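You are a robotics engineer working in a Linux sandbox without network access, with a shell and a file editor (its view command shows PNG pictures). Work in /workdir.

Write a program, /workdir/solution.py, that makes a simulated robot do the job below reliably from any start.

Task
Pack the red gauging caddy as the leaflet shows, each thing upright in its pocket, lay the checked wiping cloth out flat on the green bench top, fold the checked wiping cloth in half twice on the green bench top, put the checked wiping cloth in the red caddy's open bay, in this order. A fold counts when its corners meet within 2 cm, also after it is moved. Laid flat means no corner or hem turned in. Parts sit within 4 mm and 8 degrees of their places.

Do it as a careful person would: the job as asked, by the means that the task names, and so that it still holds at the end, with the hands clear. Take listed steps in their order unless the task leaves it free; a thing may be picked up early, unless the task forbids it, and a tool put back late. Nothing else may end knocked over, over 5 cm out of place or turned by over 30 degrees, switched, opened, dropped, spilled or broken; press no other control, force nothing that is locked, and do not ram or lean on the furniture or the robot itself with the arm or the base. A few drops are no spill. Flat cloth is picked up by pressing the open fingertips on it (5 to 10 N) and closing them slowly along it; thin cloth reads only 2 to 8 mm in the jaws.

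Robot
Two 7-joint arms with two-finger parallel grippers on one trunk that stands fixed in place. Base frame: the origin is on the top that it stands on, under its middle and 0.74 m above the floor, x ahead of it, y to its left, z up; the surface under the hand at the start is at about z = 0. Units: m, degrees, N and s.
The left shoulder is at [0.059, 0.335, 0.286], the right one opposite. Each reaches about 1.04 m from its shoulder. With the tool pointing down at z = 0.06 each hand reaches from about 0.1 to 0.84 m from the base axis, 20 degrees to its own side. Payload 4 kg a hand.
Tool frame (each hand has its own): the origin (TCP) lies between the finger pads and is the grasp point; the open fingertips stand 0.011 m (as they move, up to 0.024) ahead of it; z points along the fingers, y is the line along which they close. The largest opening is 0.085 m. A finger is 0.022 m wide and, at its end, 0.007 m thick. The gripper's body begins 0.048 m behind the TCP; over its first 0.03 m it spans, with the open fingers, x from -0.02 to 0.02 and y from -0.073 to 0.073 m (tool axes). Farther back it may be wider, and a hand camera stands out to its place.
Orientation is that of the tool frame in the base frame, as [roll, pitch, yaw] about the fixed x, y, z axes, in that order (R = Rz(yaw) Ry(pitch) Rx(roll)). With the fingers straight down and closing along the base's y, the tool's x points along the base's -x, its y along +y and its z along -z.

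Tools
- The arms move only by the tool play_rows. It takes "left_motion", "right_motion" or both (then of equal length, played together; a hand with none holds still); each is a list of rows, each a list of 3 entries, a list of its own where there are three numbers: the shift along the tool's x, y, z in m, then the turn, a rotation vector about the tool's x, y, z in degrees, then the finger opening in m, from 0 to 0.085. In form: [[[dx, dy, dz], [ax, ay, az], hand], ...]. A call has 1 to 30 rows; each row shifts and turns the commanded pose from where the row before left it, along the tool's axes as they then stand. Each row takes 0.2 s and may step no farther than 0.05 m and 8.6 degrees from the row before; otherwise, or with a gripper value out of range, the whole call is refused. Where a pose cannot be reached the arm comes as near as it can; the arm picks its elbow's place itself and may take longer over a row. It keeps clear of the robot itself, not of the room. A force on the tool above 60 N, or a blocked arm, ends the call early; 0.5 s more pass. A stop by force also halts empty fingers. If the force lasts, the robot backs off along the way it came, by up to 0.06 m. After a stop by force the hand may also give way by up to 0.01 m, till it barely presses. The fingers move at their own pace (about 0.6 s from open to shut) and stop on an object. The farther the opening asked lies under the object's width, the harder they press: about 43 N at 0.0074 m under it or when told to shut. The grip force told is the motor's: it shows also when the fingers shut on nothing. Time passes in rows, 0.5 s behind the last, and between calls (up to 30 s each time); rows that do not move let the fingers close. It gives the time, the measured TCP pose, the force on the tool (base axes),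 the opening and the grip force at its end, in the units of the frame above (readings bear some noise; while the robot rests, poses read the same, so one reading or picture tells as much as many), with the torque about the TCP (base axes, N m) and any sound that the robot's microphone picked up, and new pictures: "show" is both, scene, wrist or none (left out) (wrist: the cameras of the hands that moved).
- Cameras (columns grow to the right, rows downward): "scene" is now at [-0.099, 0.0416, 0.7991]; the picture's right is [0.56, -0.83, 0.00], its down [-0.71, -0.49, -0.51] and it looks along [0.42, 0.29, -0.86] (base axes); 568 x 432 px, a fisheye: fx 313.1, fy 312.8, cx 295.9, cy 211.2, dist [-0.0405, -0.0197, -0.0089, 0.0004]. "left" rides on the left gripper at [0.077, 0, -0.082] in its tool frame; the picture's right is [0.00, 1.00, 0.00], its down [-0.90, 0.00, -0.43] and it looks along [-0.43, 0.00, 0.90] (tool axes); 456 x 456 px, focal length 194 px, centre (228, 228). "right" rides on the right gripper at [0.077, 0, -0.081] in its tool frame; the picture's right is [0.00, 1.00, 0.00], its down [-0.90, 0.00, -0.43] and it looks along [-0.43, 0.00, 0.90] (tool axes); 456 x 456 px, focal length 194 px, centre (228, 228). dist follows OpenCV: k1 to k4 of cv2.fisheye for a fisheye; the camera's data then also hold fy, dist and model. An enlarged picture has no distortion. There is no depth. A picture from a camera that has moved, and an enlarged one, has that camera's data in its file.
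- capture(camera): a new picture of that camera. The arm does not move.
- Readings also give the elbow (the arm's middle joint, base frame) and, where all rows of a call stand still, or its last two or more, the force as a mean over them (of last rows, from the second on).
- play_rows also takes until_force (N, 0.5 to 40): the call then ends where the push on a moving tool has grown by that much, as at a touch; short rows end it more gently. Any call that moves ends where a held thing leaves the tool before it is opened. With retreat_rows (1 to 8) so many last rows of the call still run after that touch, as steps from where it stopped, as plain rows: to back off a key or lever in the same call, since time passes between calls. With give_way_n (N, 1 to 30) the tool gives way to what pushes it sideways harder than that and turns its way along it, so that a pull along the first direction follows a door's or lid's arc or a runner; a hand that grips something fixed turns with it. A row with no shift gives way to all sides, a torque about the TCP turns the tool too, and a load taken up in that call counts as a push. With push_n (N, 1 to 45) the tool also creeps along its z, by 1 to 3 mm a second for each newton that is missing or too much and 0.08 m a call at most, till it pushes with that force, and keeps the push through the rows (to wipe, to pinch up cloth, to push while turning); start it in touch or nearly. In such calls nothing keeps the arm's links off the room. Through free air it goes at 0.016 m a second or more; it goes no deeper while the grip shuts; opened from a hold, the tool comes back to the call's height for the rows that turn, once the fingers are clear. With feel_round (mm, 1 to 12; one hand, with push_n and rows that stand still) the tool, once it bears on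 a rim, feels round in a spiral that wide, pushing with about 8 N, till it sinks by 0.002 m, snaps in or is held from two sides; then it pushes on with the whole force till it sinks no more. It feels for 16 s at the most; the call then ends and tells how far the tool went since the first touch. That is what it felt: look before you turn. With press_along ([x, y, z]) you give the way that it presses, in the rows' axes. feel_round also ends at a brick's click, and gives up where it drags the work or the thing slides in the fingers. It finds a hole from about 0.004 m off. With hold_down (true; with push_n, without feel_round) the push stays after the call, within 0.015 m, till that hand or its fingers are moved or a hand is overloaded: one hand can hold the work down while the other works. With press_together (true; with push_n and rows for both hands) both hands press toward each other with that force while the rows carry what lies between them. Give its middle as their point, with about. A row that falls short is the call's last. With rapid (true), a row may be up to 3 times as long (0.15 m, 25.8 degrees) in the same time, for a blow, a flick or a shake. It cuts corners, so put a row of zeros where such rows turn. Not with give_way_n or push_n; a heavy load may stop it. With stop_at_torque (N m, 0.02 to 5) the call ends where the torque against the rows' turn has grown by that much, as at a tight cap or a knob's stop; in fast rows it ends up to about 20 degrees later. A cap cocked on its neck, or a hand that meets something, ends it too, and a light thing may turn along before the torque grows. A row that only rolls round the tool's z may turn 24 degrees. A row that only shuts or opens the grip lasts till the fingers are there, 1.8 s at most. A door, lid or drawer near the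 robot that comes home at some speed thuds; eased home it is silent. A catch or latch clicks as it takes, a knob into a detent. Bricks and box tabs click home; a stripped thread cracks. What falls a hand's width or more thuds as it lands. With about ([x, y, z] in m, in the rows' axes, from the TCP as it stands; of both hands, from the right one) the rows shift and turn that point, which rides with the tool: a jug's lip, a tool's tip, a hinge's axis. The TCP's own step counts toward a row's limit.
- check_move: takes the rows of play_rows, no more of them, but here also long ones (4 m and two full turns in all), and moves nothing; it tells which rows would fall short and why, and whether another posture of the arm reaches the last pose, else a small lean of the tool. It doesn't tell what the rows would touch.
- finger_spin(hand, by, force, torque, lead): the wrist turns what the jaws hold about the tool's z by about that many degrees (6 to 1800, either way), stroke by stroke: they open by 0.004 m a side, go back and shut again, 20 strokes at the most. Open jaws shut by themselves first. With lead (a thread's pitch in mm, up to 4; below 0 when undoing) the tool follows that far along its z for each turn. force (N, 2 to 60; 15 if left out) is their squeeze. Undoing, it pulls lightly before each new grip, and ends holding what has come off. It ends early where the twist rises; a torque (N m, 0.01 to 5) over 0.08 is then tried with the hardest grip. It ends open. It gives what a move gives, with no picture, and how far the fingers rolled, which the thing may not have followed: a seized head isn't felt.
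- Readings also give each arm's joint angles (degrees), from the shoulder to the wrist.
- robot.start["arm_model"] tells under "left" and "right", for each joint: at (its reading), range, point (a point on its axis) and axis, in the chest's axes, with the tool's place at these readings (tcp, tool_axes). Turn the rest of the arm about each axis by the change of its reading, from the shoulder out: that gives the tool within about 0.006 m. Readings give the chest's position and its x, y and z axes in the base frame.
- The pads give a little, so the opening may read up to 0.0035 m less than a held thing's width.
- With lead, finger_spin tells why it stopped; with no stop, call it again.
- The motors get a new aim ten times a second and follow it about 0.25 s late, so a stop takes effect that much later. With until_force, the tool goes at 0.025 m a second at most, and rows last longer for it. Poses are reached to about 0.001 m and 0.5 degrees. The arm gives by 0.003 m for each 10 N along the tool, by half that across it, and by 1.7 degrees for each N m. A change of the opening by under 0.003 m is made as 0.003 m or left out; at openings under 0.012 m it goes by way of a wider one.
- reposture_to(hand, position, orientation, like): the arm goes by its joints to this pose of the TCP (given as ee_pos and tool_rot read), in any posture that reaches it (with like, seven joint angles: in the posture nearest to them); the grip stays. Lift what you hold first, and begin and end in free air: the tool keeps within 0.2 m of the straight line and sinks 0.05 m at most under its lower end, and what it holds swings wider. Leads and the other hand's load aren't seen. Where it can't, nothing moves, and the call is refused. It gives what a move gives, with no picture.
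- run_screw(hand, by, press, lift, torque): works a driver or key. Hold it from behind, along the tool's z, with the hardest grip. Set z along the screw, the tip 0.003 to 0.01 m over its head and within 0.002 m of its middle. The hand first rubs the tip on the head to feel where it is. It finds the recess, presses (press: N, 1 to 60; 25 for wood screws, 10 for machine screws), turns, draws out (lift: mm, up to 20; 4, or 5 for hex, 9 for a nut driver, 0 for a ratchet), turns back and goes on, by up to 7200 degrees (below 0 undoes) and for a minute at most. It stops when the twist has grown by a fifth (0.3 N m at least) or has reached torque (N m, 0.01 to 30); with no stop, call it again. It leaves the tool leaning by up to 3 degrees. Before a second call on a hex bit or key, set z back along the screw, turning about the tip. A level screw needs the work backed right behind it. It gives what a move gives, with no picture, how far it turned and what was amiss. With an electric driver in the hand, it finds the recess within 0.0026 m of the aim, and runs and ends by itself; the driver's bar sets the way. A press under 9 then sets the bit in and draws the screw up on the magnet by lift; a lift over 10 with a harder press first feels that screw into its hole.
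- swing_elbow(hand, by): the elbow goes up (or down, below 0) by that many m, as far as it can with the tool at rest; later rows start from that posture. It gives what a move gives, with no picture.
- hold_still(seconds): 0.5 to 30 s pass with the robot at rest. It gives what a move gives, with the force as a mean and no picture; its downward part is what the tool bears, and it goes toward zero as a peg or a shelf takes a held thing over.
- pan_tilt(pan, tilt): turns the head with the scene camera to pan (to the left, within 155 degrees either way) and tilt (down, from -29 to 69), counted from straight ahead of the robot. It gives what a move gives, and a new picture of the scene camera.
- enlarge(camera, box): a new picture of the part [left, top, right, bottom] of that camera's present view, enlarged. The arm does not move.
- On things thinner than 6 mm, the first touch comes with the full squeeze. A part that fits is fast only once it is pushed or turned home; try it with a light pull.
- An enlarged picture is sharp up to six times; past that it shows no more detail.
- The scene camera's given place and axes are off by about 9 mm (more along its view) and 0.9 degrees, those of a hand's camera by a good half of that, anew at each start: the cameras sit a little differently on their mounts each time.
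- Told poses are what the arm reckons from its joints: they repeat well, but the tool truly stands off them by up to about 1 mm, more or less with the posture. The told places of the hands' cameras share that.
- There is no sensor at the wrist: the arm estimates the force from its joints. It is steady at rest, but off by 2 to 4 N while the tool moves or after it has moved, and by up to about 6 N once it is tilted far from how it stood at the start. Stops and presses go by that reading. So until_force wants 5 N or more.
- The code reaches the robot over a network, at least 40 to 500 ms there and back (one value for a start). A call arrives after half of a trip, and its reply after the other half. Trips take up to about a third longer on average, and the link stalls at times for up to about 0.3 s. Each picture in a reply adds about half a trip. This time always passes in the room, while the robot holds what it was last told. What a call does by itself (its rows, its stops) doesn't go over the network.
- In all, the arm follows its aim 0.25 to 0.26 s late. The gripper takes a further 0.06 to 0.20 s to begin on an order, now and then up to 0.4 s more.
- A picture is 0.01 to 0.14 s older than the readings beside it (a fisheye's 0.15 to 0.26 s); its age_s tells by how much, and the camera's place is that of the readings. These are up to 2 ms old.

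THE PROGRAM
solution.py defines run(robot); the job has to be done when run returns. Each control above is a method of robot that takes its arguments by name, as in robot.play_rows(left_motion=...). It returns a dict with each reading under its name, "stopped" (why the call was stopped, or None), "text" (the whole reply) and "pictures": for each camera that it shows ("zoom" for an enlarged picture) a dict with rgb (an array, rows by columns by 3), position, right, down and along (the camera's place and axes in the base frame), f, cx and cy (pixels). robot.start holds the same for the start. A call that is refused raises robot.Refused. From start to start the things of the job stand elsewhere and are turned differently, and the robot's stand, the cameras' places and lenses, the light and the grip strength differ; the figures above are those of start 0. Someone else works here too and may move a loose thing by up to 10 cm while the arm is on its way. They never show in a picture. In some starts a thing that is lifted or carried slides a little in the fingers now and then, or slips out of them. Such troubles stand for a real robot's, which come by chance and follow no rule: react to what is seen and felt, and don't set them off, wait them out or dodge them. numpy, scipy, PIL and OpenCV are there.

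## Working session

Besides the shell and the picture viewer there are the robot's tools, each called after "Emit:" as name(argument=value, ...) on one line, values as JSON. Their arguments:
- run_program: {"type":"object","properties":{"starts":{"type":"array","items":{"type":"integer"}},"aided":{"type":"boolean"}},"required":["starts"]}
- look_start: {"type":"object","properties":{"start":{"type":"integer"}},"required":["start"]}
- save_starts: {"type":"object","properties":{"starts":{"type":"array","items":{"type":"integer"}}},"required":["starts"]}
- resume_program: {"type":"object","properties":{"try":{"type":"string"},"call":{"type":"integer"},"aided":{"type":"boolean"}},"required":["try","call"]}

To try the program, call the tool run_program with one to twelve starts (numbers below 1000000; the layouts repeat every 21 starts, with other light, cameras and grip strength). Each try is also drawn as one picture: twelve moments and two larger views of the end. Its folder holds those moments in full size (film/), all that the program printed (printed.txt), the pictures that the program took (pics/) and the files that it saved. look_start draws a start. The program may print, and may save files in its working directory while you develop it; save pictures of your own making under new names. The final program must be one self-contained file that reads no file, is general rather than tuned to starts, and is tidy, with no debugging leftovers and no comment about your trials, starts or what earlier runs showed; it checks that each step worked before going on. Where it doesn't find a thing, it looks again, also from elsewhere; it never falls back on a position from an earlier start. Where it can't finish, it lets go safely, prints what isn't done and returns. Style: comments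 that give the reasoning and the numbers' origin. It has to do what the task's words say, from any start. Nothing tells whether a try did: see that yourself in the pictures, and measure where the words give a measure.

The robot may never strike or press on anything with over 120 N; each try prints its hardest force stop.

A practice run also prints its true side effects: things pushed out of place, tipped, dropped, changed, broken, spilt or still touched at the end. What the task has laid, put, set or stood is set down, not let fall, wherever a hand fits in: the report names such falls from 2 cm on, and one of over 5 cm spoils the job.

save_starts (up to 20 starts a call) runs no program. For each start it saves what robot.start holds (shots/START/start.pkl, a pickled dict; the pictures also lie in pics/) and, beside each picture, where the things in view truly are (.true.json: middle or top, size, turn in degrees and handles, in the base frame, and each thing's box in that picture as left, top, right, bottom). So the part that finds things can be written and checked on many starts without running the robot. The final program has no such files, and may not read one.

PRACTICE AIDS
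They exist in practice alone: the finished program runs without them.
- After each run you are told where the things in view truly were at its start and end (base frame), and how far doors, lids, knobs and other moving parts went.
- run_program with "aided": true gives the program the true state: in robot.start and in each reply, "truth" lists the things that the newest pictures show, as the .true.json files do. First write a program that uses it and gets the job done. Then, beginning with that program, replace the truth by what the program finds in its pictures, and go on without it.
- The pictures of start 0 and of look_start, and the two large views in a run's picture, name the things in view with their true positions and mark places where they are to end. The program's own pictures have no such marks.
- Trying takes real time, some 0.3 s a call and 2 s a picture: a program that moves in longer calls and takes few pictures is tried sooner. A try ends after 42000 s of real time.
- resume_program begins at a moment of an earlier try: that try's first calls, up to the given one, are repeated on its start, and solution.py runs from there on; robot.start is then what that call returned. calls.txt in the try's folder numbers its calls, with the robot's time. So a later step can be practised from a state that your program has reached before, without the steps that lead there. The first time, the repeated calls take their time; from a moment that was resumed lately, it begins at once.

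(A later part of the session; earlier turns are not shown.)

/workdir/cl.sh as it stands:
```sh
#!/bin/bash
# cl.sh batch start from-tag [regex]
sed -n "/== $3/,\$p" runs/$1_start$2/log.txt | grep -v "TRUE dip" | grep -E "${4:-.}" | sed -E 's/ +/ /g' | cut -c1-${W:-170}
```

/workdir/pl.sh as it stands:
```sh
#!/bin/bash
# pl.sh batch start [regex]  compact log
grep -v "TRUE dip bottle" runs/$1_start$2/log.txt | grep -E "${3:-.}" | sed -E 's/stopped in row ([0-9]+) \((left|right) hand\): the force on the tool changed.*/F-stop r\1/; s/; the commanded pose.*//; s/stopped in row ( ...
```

Emit:
run_program(starts=[79,80,81,82,83,84,85,86,87,91,92,95], aided=true)

```text
start 79: the program ran to its end; ended at 484 s after 293 calls; force stops 0; side effects: none; picture: runs/029_start79/film.png
truly, at the start (base frame, m): dip bottle middle [0.032, 0.205, 0.048], turned -151.0 degrees; dip bottle middle [0.232, -0.05, 0.048], turned 80.0 degrees; dip tape middle [0.14, 0.284, 0.032], turned 1.0 degrees; water paste tub middle [0.085, 0.143, 0.026], turned -55.0 degrees; fuel paste tub middle [0.266, 0.14, 0.029], turned -77.0 degrees; dip weight middle [0.294, 0.071, 0.044], turned -30.0 degrees; safety torch middle [0.217, -0.158, 0.048], turned -101.0 degrees; cased thermometer middle [0.117, -0.018, 0.072], turned -135.0 degrees; checked wiping cloth middle [0.501, 0.638, 0.004], its own corners [[0.462, 0.682, 0.002], [0.283, 0.6, 0.014], [0.59, 0.621, 0.002], [0.714, 0.664, 0.001]], 69% lying open; green bench top top [0.403, 0.304, 0.0], turned -135.0 degrees; red caddy's open bay top [0.218, 0.425, 0.004], turned -135.0 degrees; leaflet middle [0.572, 0.194, 0.133], turned -123.0 degrees; gauging caddy middle [0.269, 0.375, 0.019], turned -135.0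 degrees
truly, at the end (base frame, m): dip bottle middle [0.367, 0.284, 0.056], turned -106.0 degrees; dip bottle middle [0.411, 0.329, 0.056], turned 140.0 degrees; dip tape middle [0.31, 0.231, 0.04], turned -134.0 degrees; water paste tub middle [0.36, 0.382, 0.034], turned 81.0 degrees; fuel paste tub middle [0.324, 0.345, 0.037], turned 27.0 degrees; dip weight middle [0.287, 0.316, 0.052], turned 30.0 degrees; safety torch middle [0.261, 0.284, 0.056], turned -11.0 degrees; cased thermometer middle [0.316, 0.283, 0.076], turned -60.0 degrees; checked wiping cloth middle [0.22, 0.424, 0.009], its own corners [[0.324, 0.413, 0.005], [0.319, 0.428, 0.012], [0.331, 0.425, 0.006], [0.331, 0.421, 0.006]], 28% lying open; green bench top top [0.403, 0.304, 0.0], turned -135.0 degrees; red caddy's open bay top [0.218, 0.425, 0.004], turned -135.0 degrees

start 80: the program ran to its end; ended at 463 s after 290 calls; force stops 0; side effects: none; picture: runs/029_start80/film.png
truly, at the start (base frame, m): dip bottle middle [0.254, 0.161, 0.048], turned -105.0 degrees; dip bottle middle [0.131, 0.076, 0.048], turned 149.0 degrees; dip tape middle [0.229, -0.015, 0.032], turned 49.0 degrees; water paste tub middle [0.11, 0.185, 0.026], turned -101.0 degrees; fuel paste tub middle [0.192, 0.121, 0.029], turned -144.0 degrees; dip weight middle [0.142, 0.275, 0.044], turned -171.0 degrees; safety torch middle [0.13, -0.147, 0.048], turned -151.0 degrees; cased thermometer middle [0.117, -0.018, 0.072], turned -135.0 degrees; checked wiping cloth middle [0.515, 0.634, 0.004], its own corners [[0.467, 0.667, 0.002], [0.315, 0.542, 0.014], [0.606, 0.639, 0.002], [0.714, 0.715, 0.001]], 70% lying open; green bench top top [0.403, 0.304, 0.0], turned -135.0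 degrees; red caddy's open bay top [0.218, 0.425, 0.004], turned -135.0 degrees; leaflet middle [0.524, 0.15, 0.133], turned -139.0 degrees; gauging caddy middle [0.269, 0.375, 0.019], turned -135.0 degrees
truly, at the end (base frame, m): dip bottle middle [0.412, 0.328, 0.056], turned -60.0 degrees; dip bottle middle [0.368, 0.285, 0.056], turned -155.0 degrees; dip tape middle [0.31, 0.233, 0.04], turned 45.0 degrees; water paste tub middle [0.36, 0.383, 0.034], turned 33.0 degrees; fuel paste tub middle [0.324, 0.346, 0.037], turned -24.0 degrees; dip weight middle [0.287, 0.317, 0.052], turned -112.0 degrees; safety torch middle [0.261, 0.285, 0.056], turned -76.0 degrees; cased thermometer middle [0.316, 0.284, 0.076], turned -60.0 degrees; checked wiping cloth middle [0.22, 0.425, 0.009], its own corners [[0.325, 0.42, 0.005], [0.318, 0.425, 0.012], [0.33, 0.424, 0.013], [0.333, 0.425, 0.007]], 27% lying open; green bench top top [0.403, 0.304, 0.0], turned -135.0 degrees; red caddy's open bay top [0.218, 0.425, 0.004], turned -135.0 degrees

start 81: the program ran to its end; ended at 536 s after 304 calls; force stops 0; side effects: none; picture: runs/029_start81/film.png
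truly, at the start (base frame, m): dip bottle middle [0.041, 0.16, 0.048], turned 38.0 degrees; dip bottle middle [0.192, -0.09, 0.048], turned 118.0 degrees; dip tape middle [0.125, 0.218, 0.032], turned 89.0 degrees; water paste tub middle [0.137, 0.08, 0.026], turned 14.0 degrees; fuel paste tub middle [0.235, 0.012, 0.029], turned -79.0 degrees; dip weight middle [0.058, 0.053, 0.044], turned 1.0 degrees; safety torch middle [0.219, 0.145, 0.048], turned 135.0 degrees; cased thermometer middle [0.117, -0.018, 0.072], turned -135.0 degrees; checked wiping cloth middle [0.558, 0.614, 0.004], its own corners [[0.515, 0.654, 0.002], [0.345, 0.554, 0.014], [0.649, 0.605, 0.002], [0.767, 0.662, 0.001]], 70% lying open; green bench top top [0.403, 0.304, 0.0], turned -135.0 degrees; red caddy's open bay top [0.218, 0.425, 0.004], turned -135.0 degrees; leaflet middle [0.472, 0.167, 0.133], turned -133.0 degrees; gauging caddy middle [0.269, 0.375, 0.019], turned -135.0 degrees
truly, at the end (base frame, m): dip bottle middle [0.368, 0.285, 0.056], turned 128.0 degrees; dip bottle middle [0.412, 0.329, 0.056], turned -167.0 degrees; dip tape middle [0.31, 0.232, 0.04], turned 45.0 degrees; water paste tub middle [0.361, 0.382, 0.034], turned 74.0 degrees; fuel paste tub middle [0.324, 0.346, 0.037], turned 26.0 degrees; dip weight middle [0.287, 0.317, 0.052], turned 105.0 degrees; safety torch middle [0.26, 0.284, 0.056], turned 135.0 degrees; cased thermometer middle [0.317, 0.283, 0.076], turned -150.0 degrees; checked wiping cloth middle [0.227, 0.418, 0.009], its own corners [[0.339, 0.417, 0.005], [0.32, 0.439, 0.01], [0.33, 0.443, 0.007], [0.339, 0.43, 0.007]], 28% lying open; green bench top top [0.403, 0.304, 0.0], turned -135.0 degrees; red caddy's open bay top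 [0.218, 0.425, 0.004], turned -135.0 degrees

start 82: the program ran to its end; ended at 496 s after 289 calls; force stops 0; side effects: none; picture: runs/029_start82/film.png
truly, at the start (base frame, m): dip bottle middle [0.166, 0.055, 0.048], turned 125.0 degrees; dip bottle middle [0.173, -0.113, 0.048], turned 146.0 degrees; dip tape middle [0.14, 0.213, 0.032], turned -45.0 degrees; water paste tub middle [0.203, 0.203, 0.026], turned -59.0 degrees; fuel paste tub middle [0.267, 0.016, 0.029], turned 100.0 degrees; dip weight middle [0.337, 0.11, 0.044], turned 24.0 degrees; safety torch middle [0.075, 0.231, 0.048], turned -97.0 degrees; cased thermometer middle [0.117, -0.018, 0.072], turned -135.0 degrees; checked wiping cloth middle [0.52, 0.634, 0.004], its own corners [[0.469, 0.662, 0.002], [0.33, 0.522, 0.014], [0.611, 0.647, 0.002], [0.711, 0.733, 0.001]], 69% lying open; green bench top top [0.403, 0.304, 0.0], turned -135.0 degrees; red caddy's open bay top [0.218, 0.425, 0.004], turned -135.0 degrees; leaflet middle [0.555, 0.248, 0.133], turned -133.0 degrees; gauging caddy middle [0.269, 0.375, 0.019], turned -135.0 degrees
truly, at the end (base frame, m): dip bottle middle [0.368, 0.284, 0.056], turned -160.0 degrees; dip bottle middle [0.411, 0.329, 0.056], turned -142.0 degrees; dip tape middle [0.31, 0.232, 0.04], turned -134.0 degrees; water paste tub middle [0.36, 0.382, 0.034], turned -13.0 degrees; fuel paste tub middle [0.324, 0.345, 0.037], turned -140.0 degrees; dip weight middle [0.287, 0.317, 0.052], turned -51.0 degrees; safety torch middle [0.26, 0.285, 0.056], turned 8.0 degrees; cased thermometer middle [0.316, 0.284, 0.076], turned -61.0 degrees; checked wiping cloth middle [0.219, 0.426, 0.01], its own corners [[0.324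, 0.429, 0.005], [0.317, 0.436, 0.011], [0.33, 0.436, 0.007], [0.329, 0.433, 0.007]], 27% lying open; green bench top top [0.403, 0.304, 0.0], turned -135.0 degrees; red caddy's open bay top [0.218, 0.425, 0.004], turned -135.0 degrees

start 83: the program ran to its end; ended at 578 s after 292 calls; force stops 0; side effects: none; picture: runs/029_start83/film.png
truly, at the start (base frame, m): dip bottle middle [0.288, -0.087, 0.048], turned 45.0 degrees; dip bottle middle [0.241, -0.032, 0.048], turned -39.0 degrees; dip tape middle [0.276, 0.138, 0.032], turned -13.0 degrees; water paste tub middle [0.211, 0.216, 0.026], turned 57.0 degrees; fuel paste tub middle [0.177, 0.049, 0.029], turned -161.0 degrees; dip weight middle [0.126, 0.237, 0.044], turned 69.0 degrees; safety torch middle [0.13, 0.105, 0.048], turned 17.0 degrees; cased thermometer middle [0.117, -0.018, 0.072], turned -135.0 degrees; checked wiping cloth middle [0.528, 0.59, 0.004], its own corners [[0.486, 0.631, 0.002], [0.315, 0.532, 0.014], [0.619, 0.58, 0.002], [0.738, 0.635, 0.001]], 69% lying open; green bench top top [0.403, 0.304, 0.0], turned -135.0 degrees; red caddy's open bay top [0.218, 0.425, 0.004], turned -135.0 degrees; leaflet middle [0.545, 0.137, 0.133], turned -130.0 degrees; gauging caddy middle [0.269, 0.375, 0.019], turned -135.0 degrees
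truly, at the end (base frame, m): dip bottle middle [0.412, 0.328, 0.056], turned 104.0 degrees; dip bottle middle [0.368, 0.284, 0.056], turned 37.0 degrees; dip tape middle [0.31, 0.232, 0.04], turned 45.0 degrees; water paste tub middle [0.361, 0.382, 0.034], turned 103.0 degrees; fuel paste tub middle [0.324, 0.346, 0.037], turned -26.0 degrees; dip weight middle [0.288, 0.316, 0.052], turned 144.0 degrees; safety torch middle [0.261, 0.284, 0.056], turned 107.0 degrees; cased thermometer middle [0.316, 0.284, 0.076], turned -60.0 degrees; checked wiping cloth middle [0.219, 0.424, 0.009], its own corners [[0.33, 0.419, 0.005], [0.316, 0.424, 0.01], [0.327, 0.422, 0.008], [0.329, 0.427, 0.007]], 26% lying open; green bench top top [0.403, 0.304, 0.0], turned -135.0 degrees; red caddy's open bay top [0.218, 0.425, 0.004], turned -135.0 degrees

start 84: the program ran to its end; ended at 662 s after 320 calls; force stops 0; side effects: none; picture: runs/029_start84/film.png
truly, at the start (base frame, m): dip bottle middle [0.298, 0.128, 0.048], turned -137.0 degrees; dip bottle middle [0.243, 0.079, 0.048], turned -117.0 degrees; dip tape middle [0.052, 0.214, 0.032], turned -108.0 degrees; water paste tub middle [0.218, -0.088, 0.026], turned 87.0 degrees; fuel paste tub middle [0.141, 0.153, 0.029], turned -145.0 degrees; dip weight middle [0.173, 0.233, 0.044], turned -79.0 degrees; safety torch middle [0.194, 0.035, 0.048], turned 150.0 degrees; cased thermometer middle [0.117, -0.018, 0.072], turned -135.0 degrees; checked wiping cloth middle [0.543, 0.629, 0.004], its own corners [[0.5, 0.668, 0.002], [0.331, 0.567, 0.014], [0.634, 0.62, 0.002], [0.752, 0.679, 0.001]], 69% lying open; green bench top top [0.403, 0.304, 0.0], turned -135.0 degrees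; red caddy's open bay top [0.218, 0.425, 0.004], turned -135.0 degrees; leaflet middle [0.519, 0.106, 0.133], turned -142.0 degrees; gauging caddy middle [0.269, 0.375, 0.019], turned -135.0 degrees
truly, at the end (base frame, m): dip bottle middle [0.411, 0.327, 0.056], turned -94.0 degrees; dip bottle middle [0.368, 0.284, 0.056], turned -72.0 degrees; dip tape middle [-0.043, 0.202, 0.012], turned 84.0 degrees; water paste tub middle [0.218, -0.088, 0.026], turned 87.0 degrees; fuel paste tub middle [0.141, 0.153, 0.029], turned -145.0 degrees; dip weight middle [0.173, 0.233, 0.044], turned -79.0 degrees; safety torch middle [0.194, 0.035, 0.048], turned 150.0 degrees; cased thermometer middle [0.117, -0.018, 0.072], turned -135.0 degrees; checked wiping cloth middle [0.219, 0.426, 0.009], its own corners [[0.322, 0.425, 0.005], [0.318, 0.421, 0.011], [0.332, 0.424, 0.008], [0.329, 0.424, 0.007]], 27% lying open; green bench top top [0.403, 0.304, 0.0], turned -135.0 degrees; red caddy's open bay top [0.219, 0.425, 0.004], turned -135.0 degrees

start 85: the program ran to its end; ended at 579 s after 327 calls; force stops 0; side effects: none; picture: runs/029_start85/film.png
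truly, at the start (base frame, m): dip bottle middle [0.311, 0.118, 0.048], turned -59.0 degrees; dip bottle middle [0.179, -0.044, 0.048], turned -111.0 degrees; dip tape middle [0.153, 0.183, 0.032], turned 154.0 degrees; water paste tub middle [0.243, 0.081, 0.026], turned 42.0 degrees; fuel paste tub middle [0.04, 0.237, 0.029], turned -153.0 degrees; dip weight middle [0.225, 0.148, 0.044], turned -175.0 degrees; safety torch middle [0.179, 0.099, 0.048], turned 155.0 degrees; cased thermometer middle [0.117, -0.018, 0.072], turned -135.0 degrees; checked wiping cloth middle [0.512, 0.63, 0.004], its own corners [[0.464, 0.663, 0.002], [0.312, 0.537, 0.014], [0.604, 0.635, 0.002], [0.711, 0.711, 0.001]], 69% lying open; green bench top top [0.403, 0.304, 0.0], turned -135.0 degrees; red caddy's open bay top [0.218, 0.425, 0.004], turned -135.0 degrees; leaflet middle [0.533, 0.13, 0.133], turned -134.0 degrees; gauging caddy middle [0.269, 0.375, 0.019], turned -135.0 degrees
truly, at the end (base frame, m): dip bottle middle [0.411, 0.326, 0.056], turned -12.0 degrees; dip bottle middle [0.367, 0.283, 0.056], turned -35.0 degrees; dip tape middle [0.218, 0.225, 0.012], turned -135.0 degrees; water paste tub middle [0.243, 0.081, 0.026], turned 42.0 degrees; fuel paste tub middle [0.04, 0.237, 0.029], turned -153.0 degrees; dip weight middle [0.225, 0.148, 0.044], turned -175.0 degrees; safety torch middle [0.179, 0.099, 0.048], turned 155.0 degrees; cased thermometer middle [0.117, -0.018, 0.072], turned -135.0 degrees; checked wiping cloth middle [0.216, 0.426, 0.012], its own corners [[0.325, 0.426, 0.005], [0.287, 0.428, 0.022], [0.321, 0.417, 0.008], [0.332, 0.429, 0.007]], 25% lying open; green bench top top [0.403, 0.304, 0.0], turned -135.0 degrees; red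 caddy's open bay top [0.218, 0.424, 0.004], turned -135.0 degrees

start 86: the program ran to its end; ended at 590 s after 340 calls; force stops 0; side effects: none; picture: runs/029_start86/film.png
truly, at the start (base frame, m): dip bottle middle [0.305, 0.135, 0.048], turned -130.0 degrees; dip bottle middle [0.101, 0.233, 0.048], turned -79.0 degrees; dip tape middle [0.121, 0.073, 0.032], turned 85.0 degrees; water paste tub middle [0.2, 0.139, 0.026], turned 61.0 degrees; fuel paste tub middle [0.194, 0.004, 0.029], turned -86.0 degrees; dip weight middle [0.23, 0.082, 0.044], turned 33.0 degrees; safety torch middle [0.261, -0.026, 0.048], turned 18.0 degrees; cased thermometer middle [0.117, -0.018, 0.072], turned -135.0 degrees; checked wiping cloth middle [0.519, 0.596, 0.004], its own corners [[0.47, 0.629, 0.002], [0.317, 0.505, 0.014], [0.61, 0.599, 0.002], [0.719, 0.673, 0.001]], 69% lying open; green bench top top [0.403, 0.304, 0.0], turned -135.0 degrees; red caddy's open bay top [0.218, 0.425, 0.004], turned -135.0 degrees; leaflet middle [0.489, 0.114, 0.133], turned -136.0 degrees; gauging caddy middle [0.269, 0.375, 0.019], turned -135.0 degrees
truly, at the end (base frame, m): dip bottle middle [0.412, 0.327, 0.056], turned -88.0 degrees; dip bottle middle [0.368, 0.285, 0.056], turned -94.0 degrees; dip tape middle [0.311, 0.232, 0.04], turned 45.0 degrees; water paste tub middle [0.361, 0.381, 0.034], turned 121.0 degrees; fuel paste tub middle [0.324, 0.344, 0.037], turned 43.0 degrees; dip weight middle [0.287, 0.316, 0.052], turned 123.0 degrees; safety torch middle [0.261, 0.285, 0.056], turned 33.0 degrees; cased thermometer middle [0.316, 0.283, 0.076], turned -54.0 degrees; checked wiping cloth middle [0.206, 0.445, 0.016],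 its own corners [[0.321, 0.43, 0.005], [0.185, 0.559, 0.006], [0.328, 0.442, 0.007], [0.334, 0.43, 0.007]], 27% lying open; green bench top top [0.403, 0.304, 0.0], turned -135.0 degrees; red caddy's open bay top [0.219, 0.425, 0.004], turned -135.0 degrees

start 87: the simulator could not run this start; take another

start 91: the program ran to its end; ended at 557 s after 296 calls; force stops 1, the hardest at 60 N; side effects: none; picture: runs/029_start91/film.png
truly, at the start (base frame, m): dip bottle middle [0.259, -0.035, 0.048], turned -109.0 degrees; dip bottle middle [0.255, 0.146, 0.048], turned -64.0 degrees; dip tape middle [0.148, 0.112, 0.032], turned 62.0 degrees; water paste tub middle [0.146, 0.254, 0.026], turned 67.0 degrees; fuel paste tub middle [0.168, -0.101, 0.029], turned 146.0 degrees; dip weight middle [0.194, 0.207, 0.044], turned -14.0 degrees; safety torch middle [0.089, 0.192, 0.048], turned 79.0 degrees; cased thermometer middle [0.117, -0.018, 0.072], turned -135.0 degrees; checked wiping cloth middle [0.55, 0.611, 0.004], its own corners [[0.509, 0.653, 0.002], [0.335, 0.559, 0.014], [0.64, 0.598, 0.002], [0.76, 0.651, 0.001]], 70% lying open; green bench top top [0.403, 0.304, 0.0], turned -135.0 degrees; red caddy's open bay top [0.218, 0.425, 0.004], turned -135.0 degrees; leaflet middle [0.484, 0.115, 0.133], turned -130.0 degrees; gauging caddy middle [0.269, 0.375, 0.019], turned -135.0 degrees
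truly, at the end (base frame, m): dip bottle middle [0.368, 0.284, 0.056], turned -64.0 degrees; dip bottle middle [0.411, 0.328, 0.056], turned -19.0 degrees; dip tape middle [0.31, 0.231, 0.04], turned 45.0 degrees; water paste tub middle [0.361, 0.381, 0.034], turned 157.0 degrees; fuel paste tub middle [0.324, 0.345, 0.037], turned -65.0 degrees; dip weight middle [0.287, 0.316, 0.052], turned 31.0 degrees; safety torch middle [0.26, 0.284, 0.056], turned -177.0 degrees; cased thermometer middle [0.316, 0.283, 0.076], turned -60.0 degrees; checked wiping cloth middle [0.223, 0.424, 0.009], its own corners [[0.328, 0.417, 0.005], [0.32, 0.414, 0.014], [0.333, 0.412, 0.008], [0.336, 0.418, 0.007]], 26% lying open; green bench top top [0.403, 0.304, 0.0], turned -135.0 degrees; red caddy's open bay top [0.218, 0.424, 0.004], turned -135.0 degrees

start 92: the program ran to its end; ended at 554 s after 300 calls; force stops 0; side effects: none; picture: runs/029_start92/film.png
truly, at the start (base frame, m): dip bottle middle [0.221, -0.088, 0.048], turned 107.0 degrees; dip bottle middle [0.236, 0.177, 0.048], turned -45.0 degrees; dip tape middle [0.093, 0.098, 0.032], turned -76.0 degrees; water paste tub middle [0.053, 0.197, 0.026], turned 164.0 degrees; fuel paste tub middle [0.167, 0.083, 0.029], turned 156.0 degrees; dip weight middle [0.187, 0.143, 0.044], turned -135.0 degrees; safety torch middle [0.299, 0.118, 0.048], turned 141.0 degrees; cased thermometer middle [0.117, -0.018, 0.072], turned -135.0 degrees; checked wiping cloth middle [0.547, 0.611, 0.004], its own corners [[0.497, 0.641, 0.002], [0.351, 0.508, 0.014], [0.639, 0.62, 0.002], [0.742, 0.7, 0.001]], 70% lying open; green bench top top [0.403, 0.304, 0.0], turned -135.0 degrees;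 red caddy's open bay top [0.218, 0.425, 0.004], turned -135.0 degrees; leaflet middle [0.462, 0.079, 0.133], turned -138.0 degrees; gauging caddy middle [0.269, 0.375, 0.019], turned -135.0 degrees
truly, at the end (base frame, m): dip bottle middle [0.411, 0.329, 0.056], turned -173.0 degrees; dip bottle middle [0.367, 0.284, 0.056], turned -1.0 degrees; dip tape middle [0.31, 0.232, 0.04], turned -135.0 degrees; water paste tub middle [0.36, 0.381, 0.034], turned -46.0 degrees; fuel paste tub middle [0.323, 0.346, 0.037], turned -70.0 degrees; dip weight middle [0.287, 0.317, 0.052], turned -75.0 degrees; safety torch middle [0.26, 0.284, 0.056], turned 171.0 degrees; cased thermometer middle [0.317, 0.283, 0.076], turned -47.0 degrees; checked wiping cloth middle [0.22, 0.426, 0.01], its own corners [[0.325, 0.423, 0.005], [0.317, 0.426, 0.012], [0.331, 0.424, 0.008], [0.331, 0.424, 0.007]], 26% lying open; green bench top top [0.403, 0.304, 0.0], turned -135.0 degrees; red caddy's open bay top [0.218, 0.425, 0.004], turned -135.0 degrees

start 95: the program ran to its end; ended at 530 s after 302 calls; force stops 0; side effects: none; picture: runs/029_start95/film.png
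truly, at the start (base frame, m): dip bottle middle [0.293, 0.136, 0.048], turned 113.0 degrees; dip bottle middle [0.033, 0.1, 0.048], turned -54.0 degrees; dip tape middle [0.269, 0.01, 0.032], turned 86.0 degrees; water paste tub middle [0.119, 0.221, 0.026], turned -74.0 degrees; fuel paste tub middle [0.194, 0.11, 0.029], turned 120.0 degrees; dip weight middle [0.218, 0.171, 0.044], turned 165.0 degrees; safety torch middle [0.227, -0.073, 0.048], turned 21.0 degrees; cased thermometer middle [0.117, -0.018, 0.072], turned -135.0 degrees; checked wiping cloth middle [0.553, 0.616, 0.004], its own corners [[0.509, 0.656, 0.002], [0.34, 0.555, 0.014], [0.644, 0.608, 0.002], [0.761, 0.666, 0.001]], 69% lying open; green bench top top [0.403, 0.304, 0.0], turned -135.0 degrees; red caddy's open bay top [0.218, 0.425, 0.004], turned -135.0 degrees; leaflet middle [0.563, 0.16, 0.133], turned -132.0 degrees; gauging caddy middle [0.269, 0.375, 0.019], turned -135.0 degrees
truly, at the end (base frame, m): dip bottle middle [0.411, 0.328, 0.056], turned 162.0 degrees; dip bottle middle [0.368, 0.284, 0.056], turned 41.0 degrees; dip tape middle [0.31, 0.232, 0.04], turned 45.0 degrees; water paste tub middle [0.36, 0.382, 0.034], turned 61.0 degrees; fuel paste tub middle [0.323, 0.345, 0.037], turned 179.0 degrees; dip weight middle [0.287, 0.316, 0.052], turned -134.0 degrees; safety torch middle [0.261, 0.284, 0.056], turned 112.0 degrees; cased thermometer middle [0.315, 0.283, 0.076], turned -60.0 degrees; checked wiping cloth middle [0.221, 0.421, 0.009], its own corners [[0.329, 0.417, 0.005], [0.322, 0.422, 0.011], [0.33, 0.423, 0.008], [0.328, 0.424, 0.006]], 27% lying open; green bench top top [0.403, 0.304, 0.0], turned -135.0 degrees; red caddy's open bay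 top [0.218, 0.425, 0.004], turned -135.0 degrees
```

```bash
cd /workdir; for s in 79 80 81 82 83 84 85 86 91 92 95; do echo "--- $s $(grep VAR runs/029_start$s/log.txt | cut -c6-) $(W=200 ./cl.sh 029 $s fold_once "  pinch " | awk '{print $6}' | tr '\n' ' ') | $(./cl.sh 029 $s fold_once 'CL both' | awk '{print $6"/"$8}' | tail -n +2 | tr '\n' ' ')";  W=200 ./cl.sh 029 $s fold_again "CL (seen|gripped|END)|overhang|SHORT" | cut -d' ' -f2- | sed 's/CL //; s/open //' | cut -c1-135; done
```

```text
--- 79  VAR 2 4.7 2.5  | -5,-13/-2,-5 -4,-12/-1,-7 -4,-12/-1,-7 -6,-5/-2,-8 
seen PAIRS 2-1 -7,-6 3-0 6,-9 len 307 793,310,-24 819,11,1 825,5,11 802,317,-12 0.52 top 0.017
overhang 755,291,2 w 11.5 True F [-0.8 1.5 2.8] tip 755,291,2
gripped PAIRS 2-1 -7,-6 3-0 1,-19 len 314 783,319,9 819,11,1 825,5,11 801,322,8 0.52 top 0.017
seen SPREAD 11 (01 6 02 11 03 9 12 10 13 8 23 3) 822,13,6 819,10,1 825,2,4 823,4,5 0.28 top 0.032
seen SPREAD 13 (01 9 02 13 03 9 12 10 13 9 23 4) 774,312,2 778,308,-5 786,315,-3 783,313,0 0.28 top 0.023
overhang 724,291,4 w 4.5 True F [-0.6 0.9 4.1] tip 724,291,4
gripped SPREAD 18 (01 18 02 17 03 11 12 13 13 14 23 8) 774,310,17 777,309,-1 786,316,6 783,312,12 0.28 top 0.024
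END SPREAD 17 (01 17 02 14 03 11 12 14 13 15 23 4) 521,63,5 528,77,12 535,66,6 532,64,6 0.28 top 0.032
--- 80  VAR 2 2.5 2.5  | -7,-4/-14,-3 -6,-5/-14,-7 -6,-5/-14,-7 -8,-5/-4,-7 
seen PAIRS 2-1 -7,-4 3-0 6,-7 len 309 798,311,-23 820,10,1 825,4,2 804,317,-9 0.52 top 0.017
overhang 760,291,2 w 2.9 True F [-1.5 -0.1 0.3] tip 760,291,3
gripped PAIRS 2-1 -7,-4 3-0 22,-24 len 301 782,294,1 820,10,1 825,4,2 804,319,11 0.52 top 0.017
seen SPREAD 27 (01 22 02 27 03 25 12 10 13 11 23 8) 814,19,21 822,16,1 829,8,1 822,4,3 0.27 top 0.029
seen SPREAD 27 (01 24 02 27 03 23 12 8 13 11 23 7) 776,305,18 780,309,-5 786,314,-6 790,312,0 0.28 top 0.03
overhang 728,292,4 w 4.0 True F [-2.2 -0.8 0. ] tip 728,292,4
gripped SPREAD 27 (01 22 02 27 03 23 12 9 13 9 23 6) 776,304,21 779,310,0 786,316,-1 788,313,3 0.27 top 0.03
END SPREAD 16 (01 11 02 10 03 10 12 12 13 16 23 7) 527,67,5 525,76,12 533,66,13 536,65,7 0.27 top 0.035
--- 81  VAR 0 3.2 2.5  | -10,-9/-6,-17 -9,-8/-7,-19 -7,-3/-6,-10 
seen PAIRS 2-1 -7,-4 3-0 3,-11 len 310 793,313,-21 822,10,1 826,3,12 804,316,-6 0.52 top 0.017
overhang 760,291,2 w 2.5 True F [3. 1.1 4.1] tip 761,290,3
gripped PAIRS 2-1 -7,-4 3-0 -3,-9 len 313 794,319,0 822,10,1 826,3,12 803,317,8 0.52 top 0.017
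seen SPREAD 12 (01 11 02 9 03 5 12 11 13 12 23 5) 819,3,9 822,10,1 826,-0,4 821,-1,6 0.28 top 0.035
seen SPREAD 13 (01 13 02 11 03 10 12 12 13 11 23 2) 776,315,7 774,308,-3 784,313,-1 783,313,0 0.28 top 0.026
seen SPREAD 16 (01 15 02 16 03 13 12 12 13 11 23 3) 786,318,0 786,303,-3 797,306,-1 795,309,-2 0.27 top 0.026
overhang 727,291,4 w 4.0 True F [3.9 1.5 2.9] tip 726,292,4
gripped SPREAD 20 (01 20 02 20 03 18 12 10 13 10 23 3) 786,319,14 786,304,0 796,307,2 795,310,2 0.28 top 0.026
END SPREAD 29 (01 29 02 28 03 13 12 11 13 21 23 16) 535,55,5 537,84,10 547,80,7 544,64,7 0.28 top 0.034
--- 82  VAR 3 3.6 2.3  | -7,-14/-8,-15 -7,-10/-7,-6 -6,-11/-6,-7 -6,-11/-6,-7 -8,-6/-7,-8 
seen PAIRS 2-1 -7,-5 3-0 0,-8 len 311 793,315,-21 817,9,1 822,2,10 801,316,-6 0.52 top 0.016
overhang 753,290,2 w 2.9 True F [-5.2 0.6 -0.2] tip 753,290,2
gripped PAIRS 2-1 -7,-5 3-0 -6,-8 len 316 793,323,-1 817,9,1 822,2,10 801,317,4 0.53 top 0.016
seen SPREAD 12 (01 7 02 9 03 5 12 12 13 9 23 4) 817,4,6 816,8,1 823,-1,3 820,1,4 0.27 top 0.033
seen SPREAD 11 (01 7 02 9 03 6 12 11 13 9 23 4) 774,311,3 771,308,-3 781,314,-2 779,312,0 0.27 top 0.026
seen SPREAD 11 (01 6 02 9 03 5 12 11 13 7 23 5) 786,301,6 783,298,1 793,304,2 790,301,4 0.27 top 0.027
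overhang 722,291,4 w 3.9 True F [-7.1 0.8 -0.4] tip 723,291,4
gripped SPREAD 12 (01 9 02 10 03 6 12 12 13 8 23 5) 786,301,10 783,298,1 793,304,4 790,301,6 0.27 top 0.027
END SPREAD 14 (01 12 02 9 03 7 12 14 13 13 23 3) 532,74,5 532,84,11 542,75,7 539,74,7 0.27 top 0.034
--- 83  VAR 3 3.7 2.5  | -6,-7/-7,-1 -6,-7/-7,-1 -6,-8/-7,-1 -6,-8/-7,-1 -6,-7/-7,-1 
seen PAIRS 2-1 -6,-7 3-0 1,-1 len 311 800,316,-20 818,9,1 825,4,11 800,317,-5 0.52 top 0.017
overhang 758,289,2 w 2.5 True F [-0.8 -1.9 4. ] tip 759,290,3
gripped PAIRS 2-1 -6,-7 3-0 -2,-5 len 314 796,321,-15 817,9,1 824,4,11 801,319,11 0.51 top 0.017
seen SPREAD 14 (01 13 02 3 03 10 12 10 13 14 23 9) 825,-1,5 817,8,1 824,1,3 817,-5,4 0.26 top 0.031
seen SPREAD 15 (01 14 02 4 03 8 12 11 13 15 23 9) 783,314,4 774,306,-3 781,313,1 788,307,3 0.26 top 0.031
overhang 726,290,4 w 4.0 True F [-0.3 -3.1 3. ] tip 726,290,4
gripped SPREAD 17 (01 17 02 8 03 13 12 11 13 15 23 9) 781,316,11 774,307,-1 781,313,3 788,307,4 0.26 top 0.031
END SPREAD 16 (01 16 02 5 03 8 12 11 13 14 23 5) 530,63,5 523,76,10 530,67,8 535,69,7 0.26 top 0.033
--- 84  VAR 1 3.7 2.5  | -10,-4/-7,-15 -8,-5/-8,-17 -8,-2/-5,-13 
seen PAIRS 2-1 -8,-3 3-0 5,-12 len 309 791,312,-23 818,11,1 822,3,11 803,317,-5 0.52 top 0.017
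overhang 758,290,2 w 2.8 True F [2.3 1.2 3.4] tip 758,291,3
gripped PAIRS 2-1 -8,-3 3-0 4,-10 len 306 791,310,-2 818,11,1 822,3,11 800,315,22 0.52 top 0.022
seen SPREAD 22 (01 22 02 22 03 18 12 12 13 12 23 5) 808,7,20 818,11,1 822,0,4 817,-1,6 0.27 top 0.036
seen SPREAD 26 (01 26 02 26 03 21 12 12 13 13 23 6) 779,298,20 777,308,-4 788,311,-1 788,307,3 0.28 top 0.03
overhang 727,291,4 w 4.0 True F [2.3 1.1 2.5] tip 728,292,5
gripped SPREAD 25 (01 25 02 22 03 18 12 13 13 13 23 5) 781,296,22 776,308,1 787,312,8 786,307,9 0.27 top 0.03
END SPREAD 15 (01 8 02 10 03 7 12 15 13 12 23 3) 528,73,5 523,73,11 535,65,8 532,67,7 0.27 top 0.035
--- 85  VAR 0 2.3 3.6  | -21,-39/0,-16 -19,-40/-1,-16 -20,-28/-0,-9 
seen PAIRS 2-1 -20,-29 3-0 8,-9 len 301 793,309,-23 798,23,1 827,4,7 801,317,-12 0.52 top 0.017
overhang 758,289,2 w 8.5 True F [-0.6 -0.7 1.8] tip 758,289,1
gripped PAIRS 2-1 -20,-28 3-0 1,-20 len 307 782,318,8 798,23,1 827,4,7 802,321,7 0.52 top 0.017
seen SPREAD 43 (01 38 02 17 03 9 12 35 13 43 23 19) 817,-11,7 798,21,1 827,2,1 820,-16,1 0.27 top 0.04
seen SPREAD 44 (01 38 02 17 03 11 12 35 13 44 23 18) 781,309,6 751,287,1 769,317,-2 786,313,-3 0.27 top 0.041
seen SPREAD 43 (01 38 02 17 03 11 12 35 13 43 23 18) 791,301,7 759,281,1 779,310,0 796,304,-2 0.27 top 0.041
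overhang 728,290,4 w 4.0 True F [0.3 0.1 3.3] tip 729,291,5
gripped SPREAD 43 (01 38 02 18 03 11 12 34 13 43 23 18) 791,301,7 759,281,1 778,310,0 795,305,-2 0.26 top 0.041
END SPREAD 47 (01 42 02 10 03 8 12 38 13 47 23 16) 531,71,5 506,100,22 522,68,8 538,69,7 0.25 top 0.036
--- 86  VAR 1 4.0 2.4  | 1,-28/0,-17 1,-27/-0,-17 1,-29/2,-12 
seen PAIRS 2-1 2,-30 3-0 5,-11 len 314 796,311,-10 795,-1,1 825,2,8 808,317,-5 0.53 top 0.025
overhang 757,289,2 w 2.9 True F [1.7 1.7 2.4] tip 757,290,3
gripped PAIRS 2-1 2,-30 3-0 2,-12 len 314 796,314,4 795,-1,1 825,2,8 808,316,11 0.53 top 0.025
seen SPREAD 30 (01 22 02 12 03 12 12 29 13 30 23 1) 815,8,6 795,-1,1 824,0,3 825,1,4 0.29 top 0.034
seen SPREAD 28 (01 24 02 18 03 17 12 27 13 28 23 1) 772,304,5 783,283,1 782,308,-9 781,309,-8 0.27 top 0.032
seen SPREAD 28 (01 24 02 16 03 14 12 28 13 28 23 2) 788,298,5 795,276,1 798,303,-7 797,303,-5 0.27 top 0.032
overhang 727,290,4 w 3.5 True F [1.5 1.9 0.9] tip 727,290,5
gripped SPREAD 30 (01 25 02 14 03 13 12 29 13 30 23 2) 788,298,8 795,276,1 797,305,-1 796,305,1 0.28 top 0.032
END 531,77,5 526,264,6 544,81,7 540,68,7 0.27 top 0.053
--- 91  VAR 2 3.2 2.2  | -4,-10/-2,-6 -3,-10/-1,-7 -3,-10/-1,-7 -5,-5/-2,-8 
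seen PAIRS 2-1 -5,-5 3-0 -1,-7 len 311 795,312,-7 820,4,1 826,-0,11 803,312,0 0.53 top 0.017
overhang 759,289,2 w 2.5 True F [-1.5 4.7 1.3] tip 760,290,3
gripped PAIRS 2-1 -5,-5 3-0 -3,-8 len 312 795,314,3 820,4,1 826,-0,11 803,312,7 0.53 top 0.017
seen SPREAD 16 (01 13 02 12 03 9 12 9 13 16 23 10) 816,-10,7 822,0,1 827,-8,3 821,-16,3 0.27 top 0.029
seen SPREAD 16 (01 15 02 12 03 9 12 10 13 16 23 8) 778,308,7 769,310,-5 776,315,-2 783,313,1 0.27 top 0.029
overhang 725,282,4 w 4.0 True F [-2.3 16. -2.8] tip 724,289,3
gripped SPREAD 16 (01 14 02 10 03 9 12 11 13 16 23 7) 778,311,8 768,314,-1 776,320,2 783,316,3 0.27 top 0.029
END SPREAD 18 (01 12 02 8 03 8 12 14 13 18 23 7) 527,63,5 519,66,14 527,56,8 533,58,7 0.26 top 0.034
--- 92  VAR 0 3.6 2.3  | -6,-7/-5,-3 -6,-7/-5,-5 -7,-5/-6,-6 
seen PAIRS 2-1 -7,-6 3-0 1,-6 len 308 791,317,-22 821,15,1 827,8,10 796,318,-10 0.52 top 0.016
overhang 754,291,2 w 2.3 True F [-0.3 0.8 -0.2] tip 755,291,3
gripped PAIRS 2-1 -7,-6 3-0 -1,-8 len 311 789,321,-1 821,15,1 827,8,10 798,321,9 0.52 top 0.016
seen SPREAD 12 (01 10 02 11 03 6 12 11 13 12 23 6) 818,13,6 823,21,1 829,13,4 823,10,4 0.27 top 0.039
seen SPREAD 13 (01 12 02 12 03 6 12 10 13 13 23 7) 783,303,6 776,308,-3 784,313,-1 786,308,4 0.27 top 0.041
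overhang 723,291,4 w 4.0 True F [ 0.2 0.9 -0.7] tip 722,291,5
gripped SPREAD 14 (01 14 02 13 03 10 12 10 13 10 23 5) 783,303,12 776,309,1 783,314,4 786,309,4 0.27 top 0.041
END SPREAD 15 (01 11 02 7 03 6 12 15 13 15 23 1) 529,69,5 525,77,12 534,66,8 534,66,7 0.26 top 0.035
--- 95  VAR 1 4.0 2.3  | -5,-5/-6,3 -5,-5/-5,4 -6,-3/-4,3 
seen PAIRS 2-1 -5,-3 3-0 2,3 len 311 805,315,-20 817,8,1 821,4,11 802,317,-8 0.52 top 0.017
overhang 757,290,2 w 2.3 True F [-2.3 0.4 5.9] tip 758,290,3
gripped PAIRS 2-1 -5,-3 3-0 -4,3 len 313 806,321,3 817,8,1 821,4,11 803,317,12 0.52 top 0.017
seen SPREAD 9 (01 6 02 5 03 7 12 9 13 8 23 6) 821,5,5 817,8,1 821,1,3 815,1,4 0.27 top 0.032
seen SPREAD 10 (01 8 02 6 03 8 12 9 13 10 23 7) 778,314,2 775,310,-4 783,313,-1 782,307,2 0.28 top 0.028
overhang 724,290,4 w 4.0 True F [-0.1 0.7 4. ] tip 724,290,4
gripped SPREAD 14 (01 14 02 11 03 11 12 10 13 9 23 7) 776,313,15 775,310,1 783,313,6 781,306,7 0.28 top 0.028
END SPREAD 10 (01 10 02 7 03 7 12 9 13 8 23 3) 528,62,5 526,71,11 532,66,8 532,68,6 0.27 top 0.03
```

```bash
cd /workdir; for s in 84 85; do echo "--- $s"; W=170 ./pl.sh 029 $s | sed -n '/plan 2/,/GIVEUP/p' | head -22; done; grep -h "side effects\|slip\|dropped" runs/029_start84/printed.txt | head; echo; grep -n "60 N\|over" runs/029_start91/log.txt | cut -c1-220 | head -5; grep -h untwist runs/029_*/log.txt | cut -c1-150 | head -30; grep -h SHORT runs/029_*/log.txt | cut -c1-150
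```

```text
--- 84
124.4 plan 2 [] -> [<dip tape 53.6,214.7> G(left tip36 sl7 tilt-40 162>135 m0.6)]
129.4 confirm True err before 1.6,0.7 after -0.2,0.4
138.9 TRUE dip tape 52.0,214.0,32.0 > -43.0,203.0,13.0 tilt 90 yaw -21.0 foot 0.001
138.9 #76 left 59.7,212.2,171.3 w 13.6 F [ 0. 1.9 -1.3] r6: the held thing left the tool; the comman
138.9 take <dip tape 51.8,214.4> G(left tip36 sl7 tilt-40 162>135 m0.6) -> True
142.3 #78 left 60.0,212.2,234.6 w 84.9 F [-1.8 1.8 1.5] r5: the arm was blocked (arm near the robot'
161.7 survey [(' torch', '1.6,1.0'), ('weight', '0.7,0.4'), ('te tub', '0.7,1.7'), ('te tub', '2.5,2.2'), ('ometer', '1.2,1.7'), ('p tape', '8.9,4.9')] missing [] (523.9,
167.6 check ['row 7, 8, 9, 10, 11, 14, 15 (row 7: joint 1 at its end (1 is at the shoulder); short by 0.016 m and 4.0 degr
167.6 check ['row 7, 8, 9, 10, 11, 12, 13, 14, 15, 16, 17 (row 7: joint 1 at its end (1 is at the shoulder); short by 0.06
167.6 plan 2 [] -> [<dip tape -34.1,207.9> G(left tip36 sl7 tilt-40 138>135 m3.4)]
175.8 confirm False err before 8.9,4.9 after 8.9,4.9
197.0 survey [(' torch', '1.3,1.2'), ('weight', '0.8,0.7'), ('te tub', '0.3,1.7'), ('te tub', '1.8,2.8'), ('ometer', '1.2,1.7'), ('p tape', '8.8,4.5')] missing [] (523.9,
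202.9 check ['row 7, 8, 9, 10, 11 (row 7: joint 1 at its end (1 is at the shoulder); short by 0.01 m and 2.0 degrees; anot
202.9 check ['row 7, 8, 9, 10, 11, 12, 13, 14, 15, 16, 17 (row 7: joint 1 at its end (1 is at the shoulder); short by 0.05
202.9 plan 2 [G(left tip36 sl7 tilt-40 138>135 m3.4)] -> [<dip tape -34.2,207.5> G(right tip36 sl7 tilt15 228>225 m-1.7)]
211.6 confirm False err before 8.8,4.5 after 8.8,4.5
231.0 survey [(' torch', '1.3,1.4'), ('weight', '0.4,0.5'), ('te tub', '0.3,1.9'), ('te tub', '2.1,2.5'), ('ometer', '1.2,1.8'), ('p tape', '7.9,3.4')] missing [] (523.9,
237.0 check ['row 7, 8, 9, 10, 11, 13, 14, 15, 16, 17 (row 7: joint 1 at its end (1 is at the shoulder); short by 0.019 m 
237.0 check ['row 7, 8, 9, 10, 11, 12, 13, 14, 15, 16, 17 (row 7: joint 1 at its end (1 is at the shoulder); short by 0.06
237.0 plan 2 [G(left tip36 sl7 tilt-40 138>135 m3.4) G(right tip36 sl7 tilt15 228>225 m-1.7)] -> [<dip tape -35.1,206.4> G(right tip36 sl7 tilt0 50>225 m-2.3)]
248.2 confirm True err before 7.9,3.4 after -5.4,-8.1
259.4 check ['row 10, 14 (row 10: joint 1 at its end (1 is at the shoulder); short by 0.027 m and 0.0 degrees; another pos
--- 85
131.4 plan 2 [] -> [<dip tape 153.7,184.0> G(right tip36 sl7 tilt0 334>584 m8.6)]
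137.2 confirm True err before 0.7,1.0 after -1.0,1.1
144.9 take <dip tape 152.0,184.1> G(right tip36 sl7 tilt0 334>584 m8.6) -> True
147.0 TRUE dip tape 154.0,184.0,142.0 > 230.0,237.0,30.0 tilt 90 yaw -135.0 foot 0.0
147.0 #79 right 237.9,216.6,163.6 w 52.0 F [ 0. -0.2 0.2] r8: the held thing left the tool; the comma
175.3 survey [('te tub', '-0.9,1.3'), (' torch', '-3.5,2.4'), ('weight', '-0.2,2.3'), ('te tub', '-4.0,4.6'), ('ometer', '0.8,1.0'), ('p tape', '2.8,-1.0')] missing [] (5
182.6 plan 2 [] -> [<dip tape 232.8,236.0> G(right tip36 sl7 tilt15 229>494 m6.5)]
187.8 confirm False err before 2.8,-1.0 after 2.8,-1.0
214.0 survey [('te tub', '-0.7,1.3'), (' torch', '-4.1,3.4'), ('weight', '-1.0,2.6'), ('te tub', '-3.6,4.6'), ('ometer', '0.8,1.0'), ('p tape', '3.1,-0.3')] missing [] (5
221.1 plan 2 [G(right tip36 sl7 tilt15 229>494 m6.5)] -> [<dip tape 233.1,236.7> G(right tip36 sl7 tilt0 229>494 m5.4)]
225.9 confirm True err before 3.1,-0.3 after 4.9,6.2
230.7 TRUE dip tape 230.0,237.0,30.0 > 218.0,225.0,12.0 tilt 90 yaw -135.0 foot 0.0
234.9 take <dip tape 234.9,243.2> G(right tip36 sl7 tilt0 226>494 m5.4) -> False
249.8 survey [('te tub', '0.7,3.3'), (' torch', '2.0,-1.3'), ('weight', '1.4,0.7'), ('te tub', '1.6,1.3'), ('ometer', '0.7,1.1'), ('p tape', '-7.7,6.1')] missing [] (536.
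249.8 plan 2 [G(right tip36 sl7 tilt15 229>494 m6.5) G(right tip36 sl7 tilt0 226>494 m5.4)] -> [<dip tape 210.3,231.1> G(right tip36 sl7 tilt28 262>674 m7.1)]
253.3 confirm False err before -7.7,6.1 after -7.7,6.1
268.7 survey [('te tub', '0.2,3.9'), (' torch', '1.1,-0.9'), ('weight', '1.2,0.4'), ('te tub', '1.6,1.3'), ('ometer', '0.8,1.0'), ('p tape', '-7.8,6.0')] missing [] (536.
268.7 plan 2 [G(right tip36 sl7 tilt15 229>494 m6.5) G(right tip36 sl7 tilt0 226>494 m5.4) G(right tip36 sl7 tilt28 262>674 m7.1)] -> [<dip tape 210.2,231.0> G(right tip3
273.1 confirm False err before -7.8,6.0 after -7.8,6.0
278.8 survey [('te tub', '1.0,0.6'), (' torch', '1.2,1.3'), ('weight', '1.4,0.7'), ('te tub', '1.6,1.3'), ('p tape', '-2.8,2.3'), ('ometer', '0.7,1.4')] missing [] (536.0
278.8 plan 2 [G(right tip36 sl7 tilt15 229>494 m6.5) G(right tip36 sl7 tilt0 226>494 m5.4) G(right tip36 sl7 tilt28 262>674 m7.1) G(right tip36 sl7 tilt40 262>674 m6.7)] 
286.6 confirm True err before -2.8,2.3 after -5.0,-3.3

135:493.9   overhang 759,289,2 w 2.5 True F [-1.5  4.7  1.3] tip 760,290,3
148:535.0   overhang 725,282,4 w 4.0 True F [-2.3 16.  -2.8] tip 724,289,3
 51.4    untwist left [-33.  22.  44.  74. -16.  89.  15.] > [-61.  19.   0.  73.  -0.  88.   1.] True
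117.5    untwist left [-175.  -35.  -85.   83.  -37.   92.   57.] > [-62.  20.  -1.  73.   0.  88.   1.] True
483.8    untwist left [-33.  22.  44.  74. -15.  90.  14.] > [-61.  19.   0.  73.   0.  88.   0.] True
248.5    untwist left [-33.  22.  44.  74. -15.  90.  14.] > [-60.  20.   0.  73.  -0.  88.   1.] True
 55.4    untwist left [-35.  22.  40.  73. -14.  90.  13.] > [-61.  19.   0.  73.  -0.  88.   1.] True
535.9    untwist left [-33.  22.  43.  74. -15.  90.  14.] > [-61.  20.  -0.  73.  -0.  88.   1.] True
267.6    untwist left [-26.  25.  57.  74. -21.  91.  19.] > [-61.  20.   1.  73.  -0.  88.   1.] True
496.1    untwist left [-35.  22.  42.  74. -15.  90.  14.] > [-60.  20.   1.  73.  -0.  88.   1.] True
 62.9    untwist left [-33.  23.  44.  74. -16.  90.  15.] > [-60.  20.   2.  73.  -1.  88.   1.] True
577.6    untwist left [-32.  22.  44.  74. -16.  90.  15.] > [-61.  20.  -0.  73.   0.  88.   0.] True
 62.4    untwist left [-32.  22.  44.  74. -16.  90.  15.] > [-61.  20.  -0.  72.   0.  88.   0.] True
329.3    untwist right [ 81.  34. -73.  72.  61.  99. -96.] > [46. 14.  3. 57. -2. 34.  2.] True
351.2    untwist right [  6.  30. -84.  55.  69.  50. -32.] > [45. 14.  1. 57. -2. 34.  2.] True
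662.1    untwist left [-33.  22.  42.  74. -15.  90.  14.] > [-60.  20.   0.  73.   0.  88.   1.] True
 55.0    untwist left [-31.  22.  47.  74. -16.  90.  15.] > [-60.  20.   0.  72.  -0.  88.   1.] True
335.7    untwist right [ 72.  14.  40.  58. -25.  36.  15.] > [45. 14.  1. 56. -2. 35.  2.] True
 53.6    untwist left [-32.  22.  46.  74. -16.  90.  15.] > [-61.  20.  -0.  73.   0.  88.   0.] True
590.4    untwist left [-33.  22.  44.  74. -15.  90.  14.] > [-60.  20.   2.  73.  -0.  88.   1.] True
 58.6    untwist left [-35.  22.  41.  74. -14.  89.  13.] > [-61.  20.   0.  73.  -0.  88.   1.] True
131.8    untwist left [-34.  22.  42.  74. -14.  90.  14.] > [-60.  20.   1.  73.  -0.  88.   1.] True
554.3    untwist left [-33.  22.  44.  74. -15.  90.  14.] > [-61.  19.   0.  73.  -0.  88.   1.] True
140.2    untwist left [-175.  -35.  -86.   84.  -36.   91.   22.] > [-62.  20.  -1.  73.   0.  88.   1.] True
530.3    untwist left [-34.  22.  42.  74. -15.  90.  14.] > [-60.  19.   2.  73.  -0.  88.   1.] True
110.9    SHORT left 70.0,-84.9,-31.2 [-175.4, -36.4, -87.7, 87.2, -37.4, 87.7, 57.6]
360.8    SHORT right 0.6,3.5,7.7 [76.6, 75.6, 21.4, 36.4, -14.2, 31.4, -11.9]
372.2    SHORT2 right 0.2,-0.9,-5.6 [ 64.  58.  12.  53. -13.  26.   3.] None
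354.1    SHORT2 right 1.9,-2.0,-9.1 [64. 58. 10. 53. -8. 26. -0.] None
410.6    SHORT2 right 0.7,-3.1,-10.3 [63. 58. 10. 53. -9. 27.  0.] None
355.3    SHORT right 0.0,3.2,7.5 [74.8, 75.3, 17.0, 35.9, -11.7, 32.3, -8.6]
367.5    SHORT2 right -1.4,-1.3,-6.9 [ 64.  58.  11.  54. -11.  25.   2.] None
445.0    SHORT2 right 0.2,-0.8,-6.5 [ 64.  58.  11.  53. -10.  27.   1.] None
322.2    SHORT right 7.4,3.7,249.4 [81.1, 34.4, -72.6, 72.0, 60.9, 98.8, -96.0]
339.0    SHORT right 7.6,3.8,251.7 [81.7, 33.7, -70.8, 71.3, 59.6, 98.5, -95.3]
538.9    SHORT2 right 1.3,-0.1,-6.5 [ 59.  58.  -2.  52.  11.  27. -12.] None
460.4    SHORT2 right -2.0,-0.3,-7.1 [ 60.  58.   0.  53.   7.  26. -10.] None
471.8    SHORT2 right -0.3,-1.1,-6.1 [ 64.  58.  12.  53. -12.  26.   2.] None
442.8    SHORT2 left -0.6,-1.1,-5.6 [-21.  48.   6.  59.   6.  58. -34.] None
442.8    SHORT2 right 0.5,-1.0,-10.6 [63. 59. 10. 52. -8. 27.  0.] None
441.2    SHORT2 right 1.4,-1.5,-6.0 [ 64.  58.  10.  53. -10.  26.   1.] None
132.0    SHORT left 68.0,-84.5,-29.4 [-175.3, -35.3, -88.9, 87.0, -36.2, 87.1, 21.2]
420.7    SHORT2 left -1.7,-1.0,-5.9 [-28.  48. -11.  61.  22.  58. -43.] None
```

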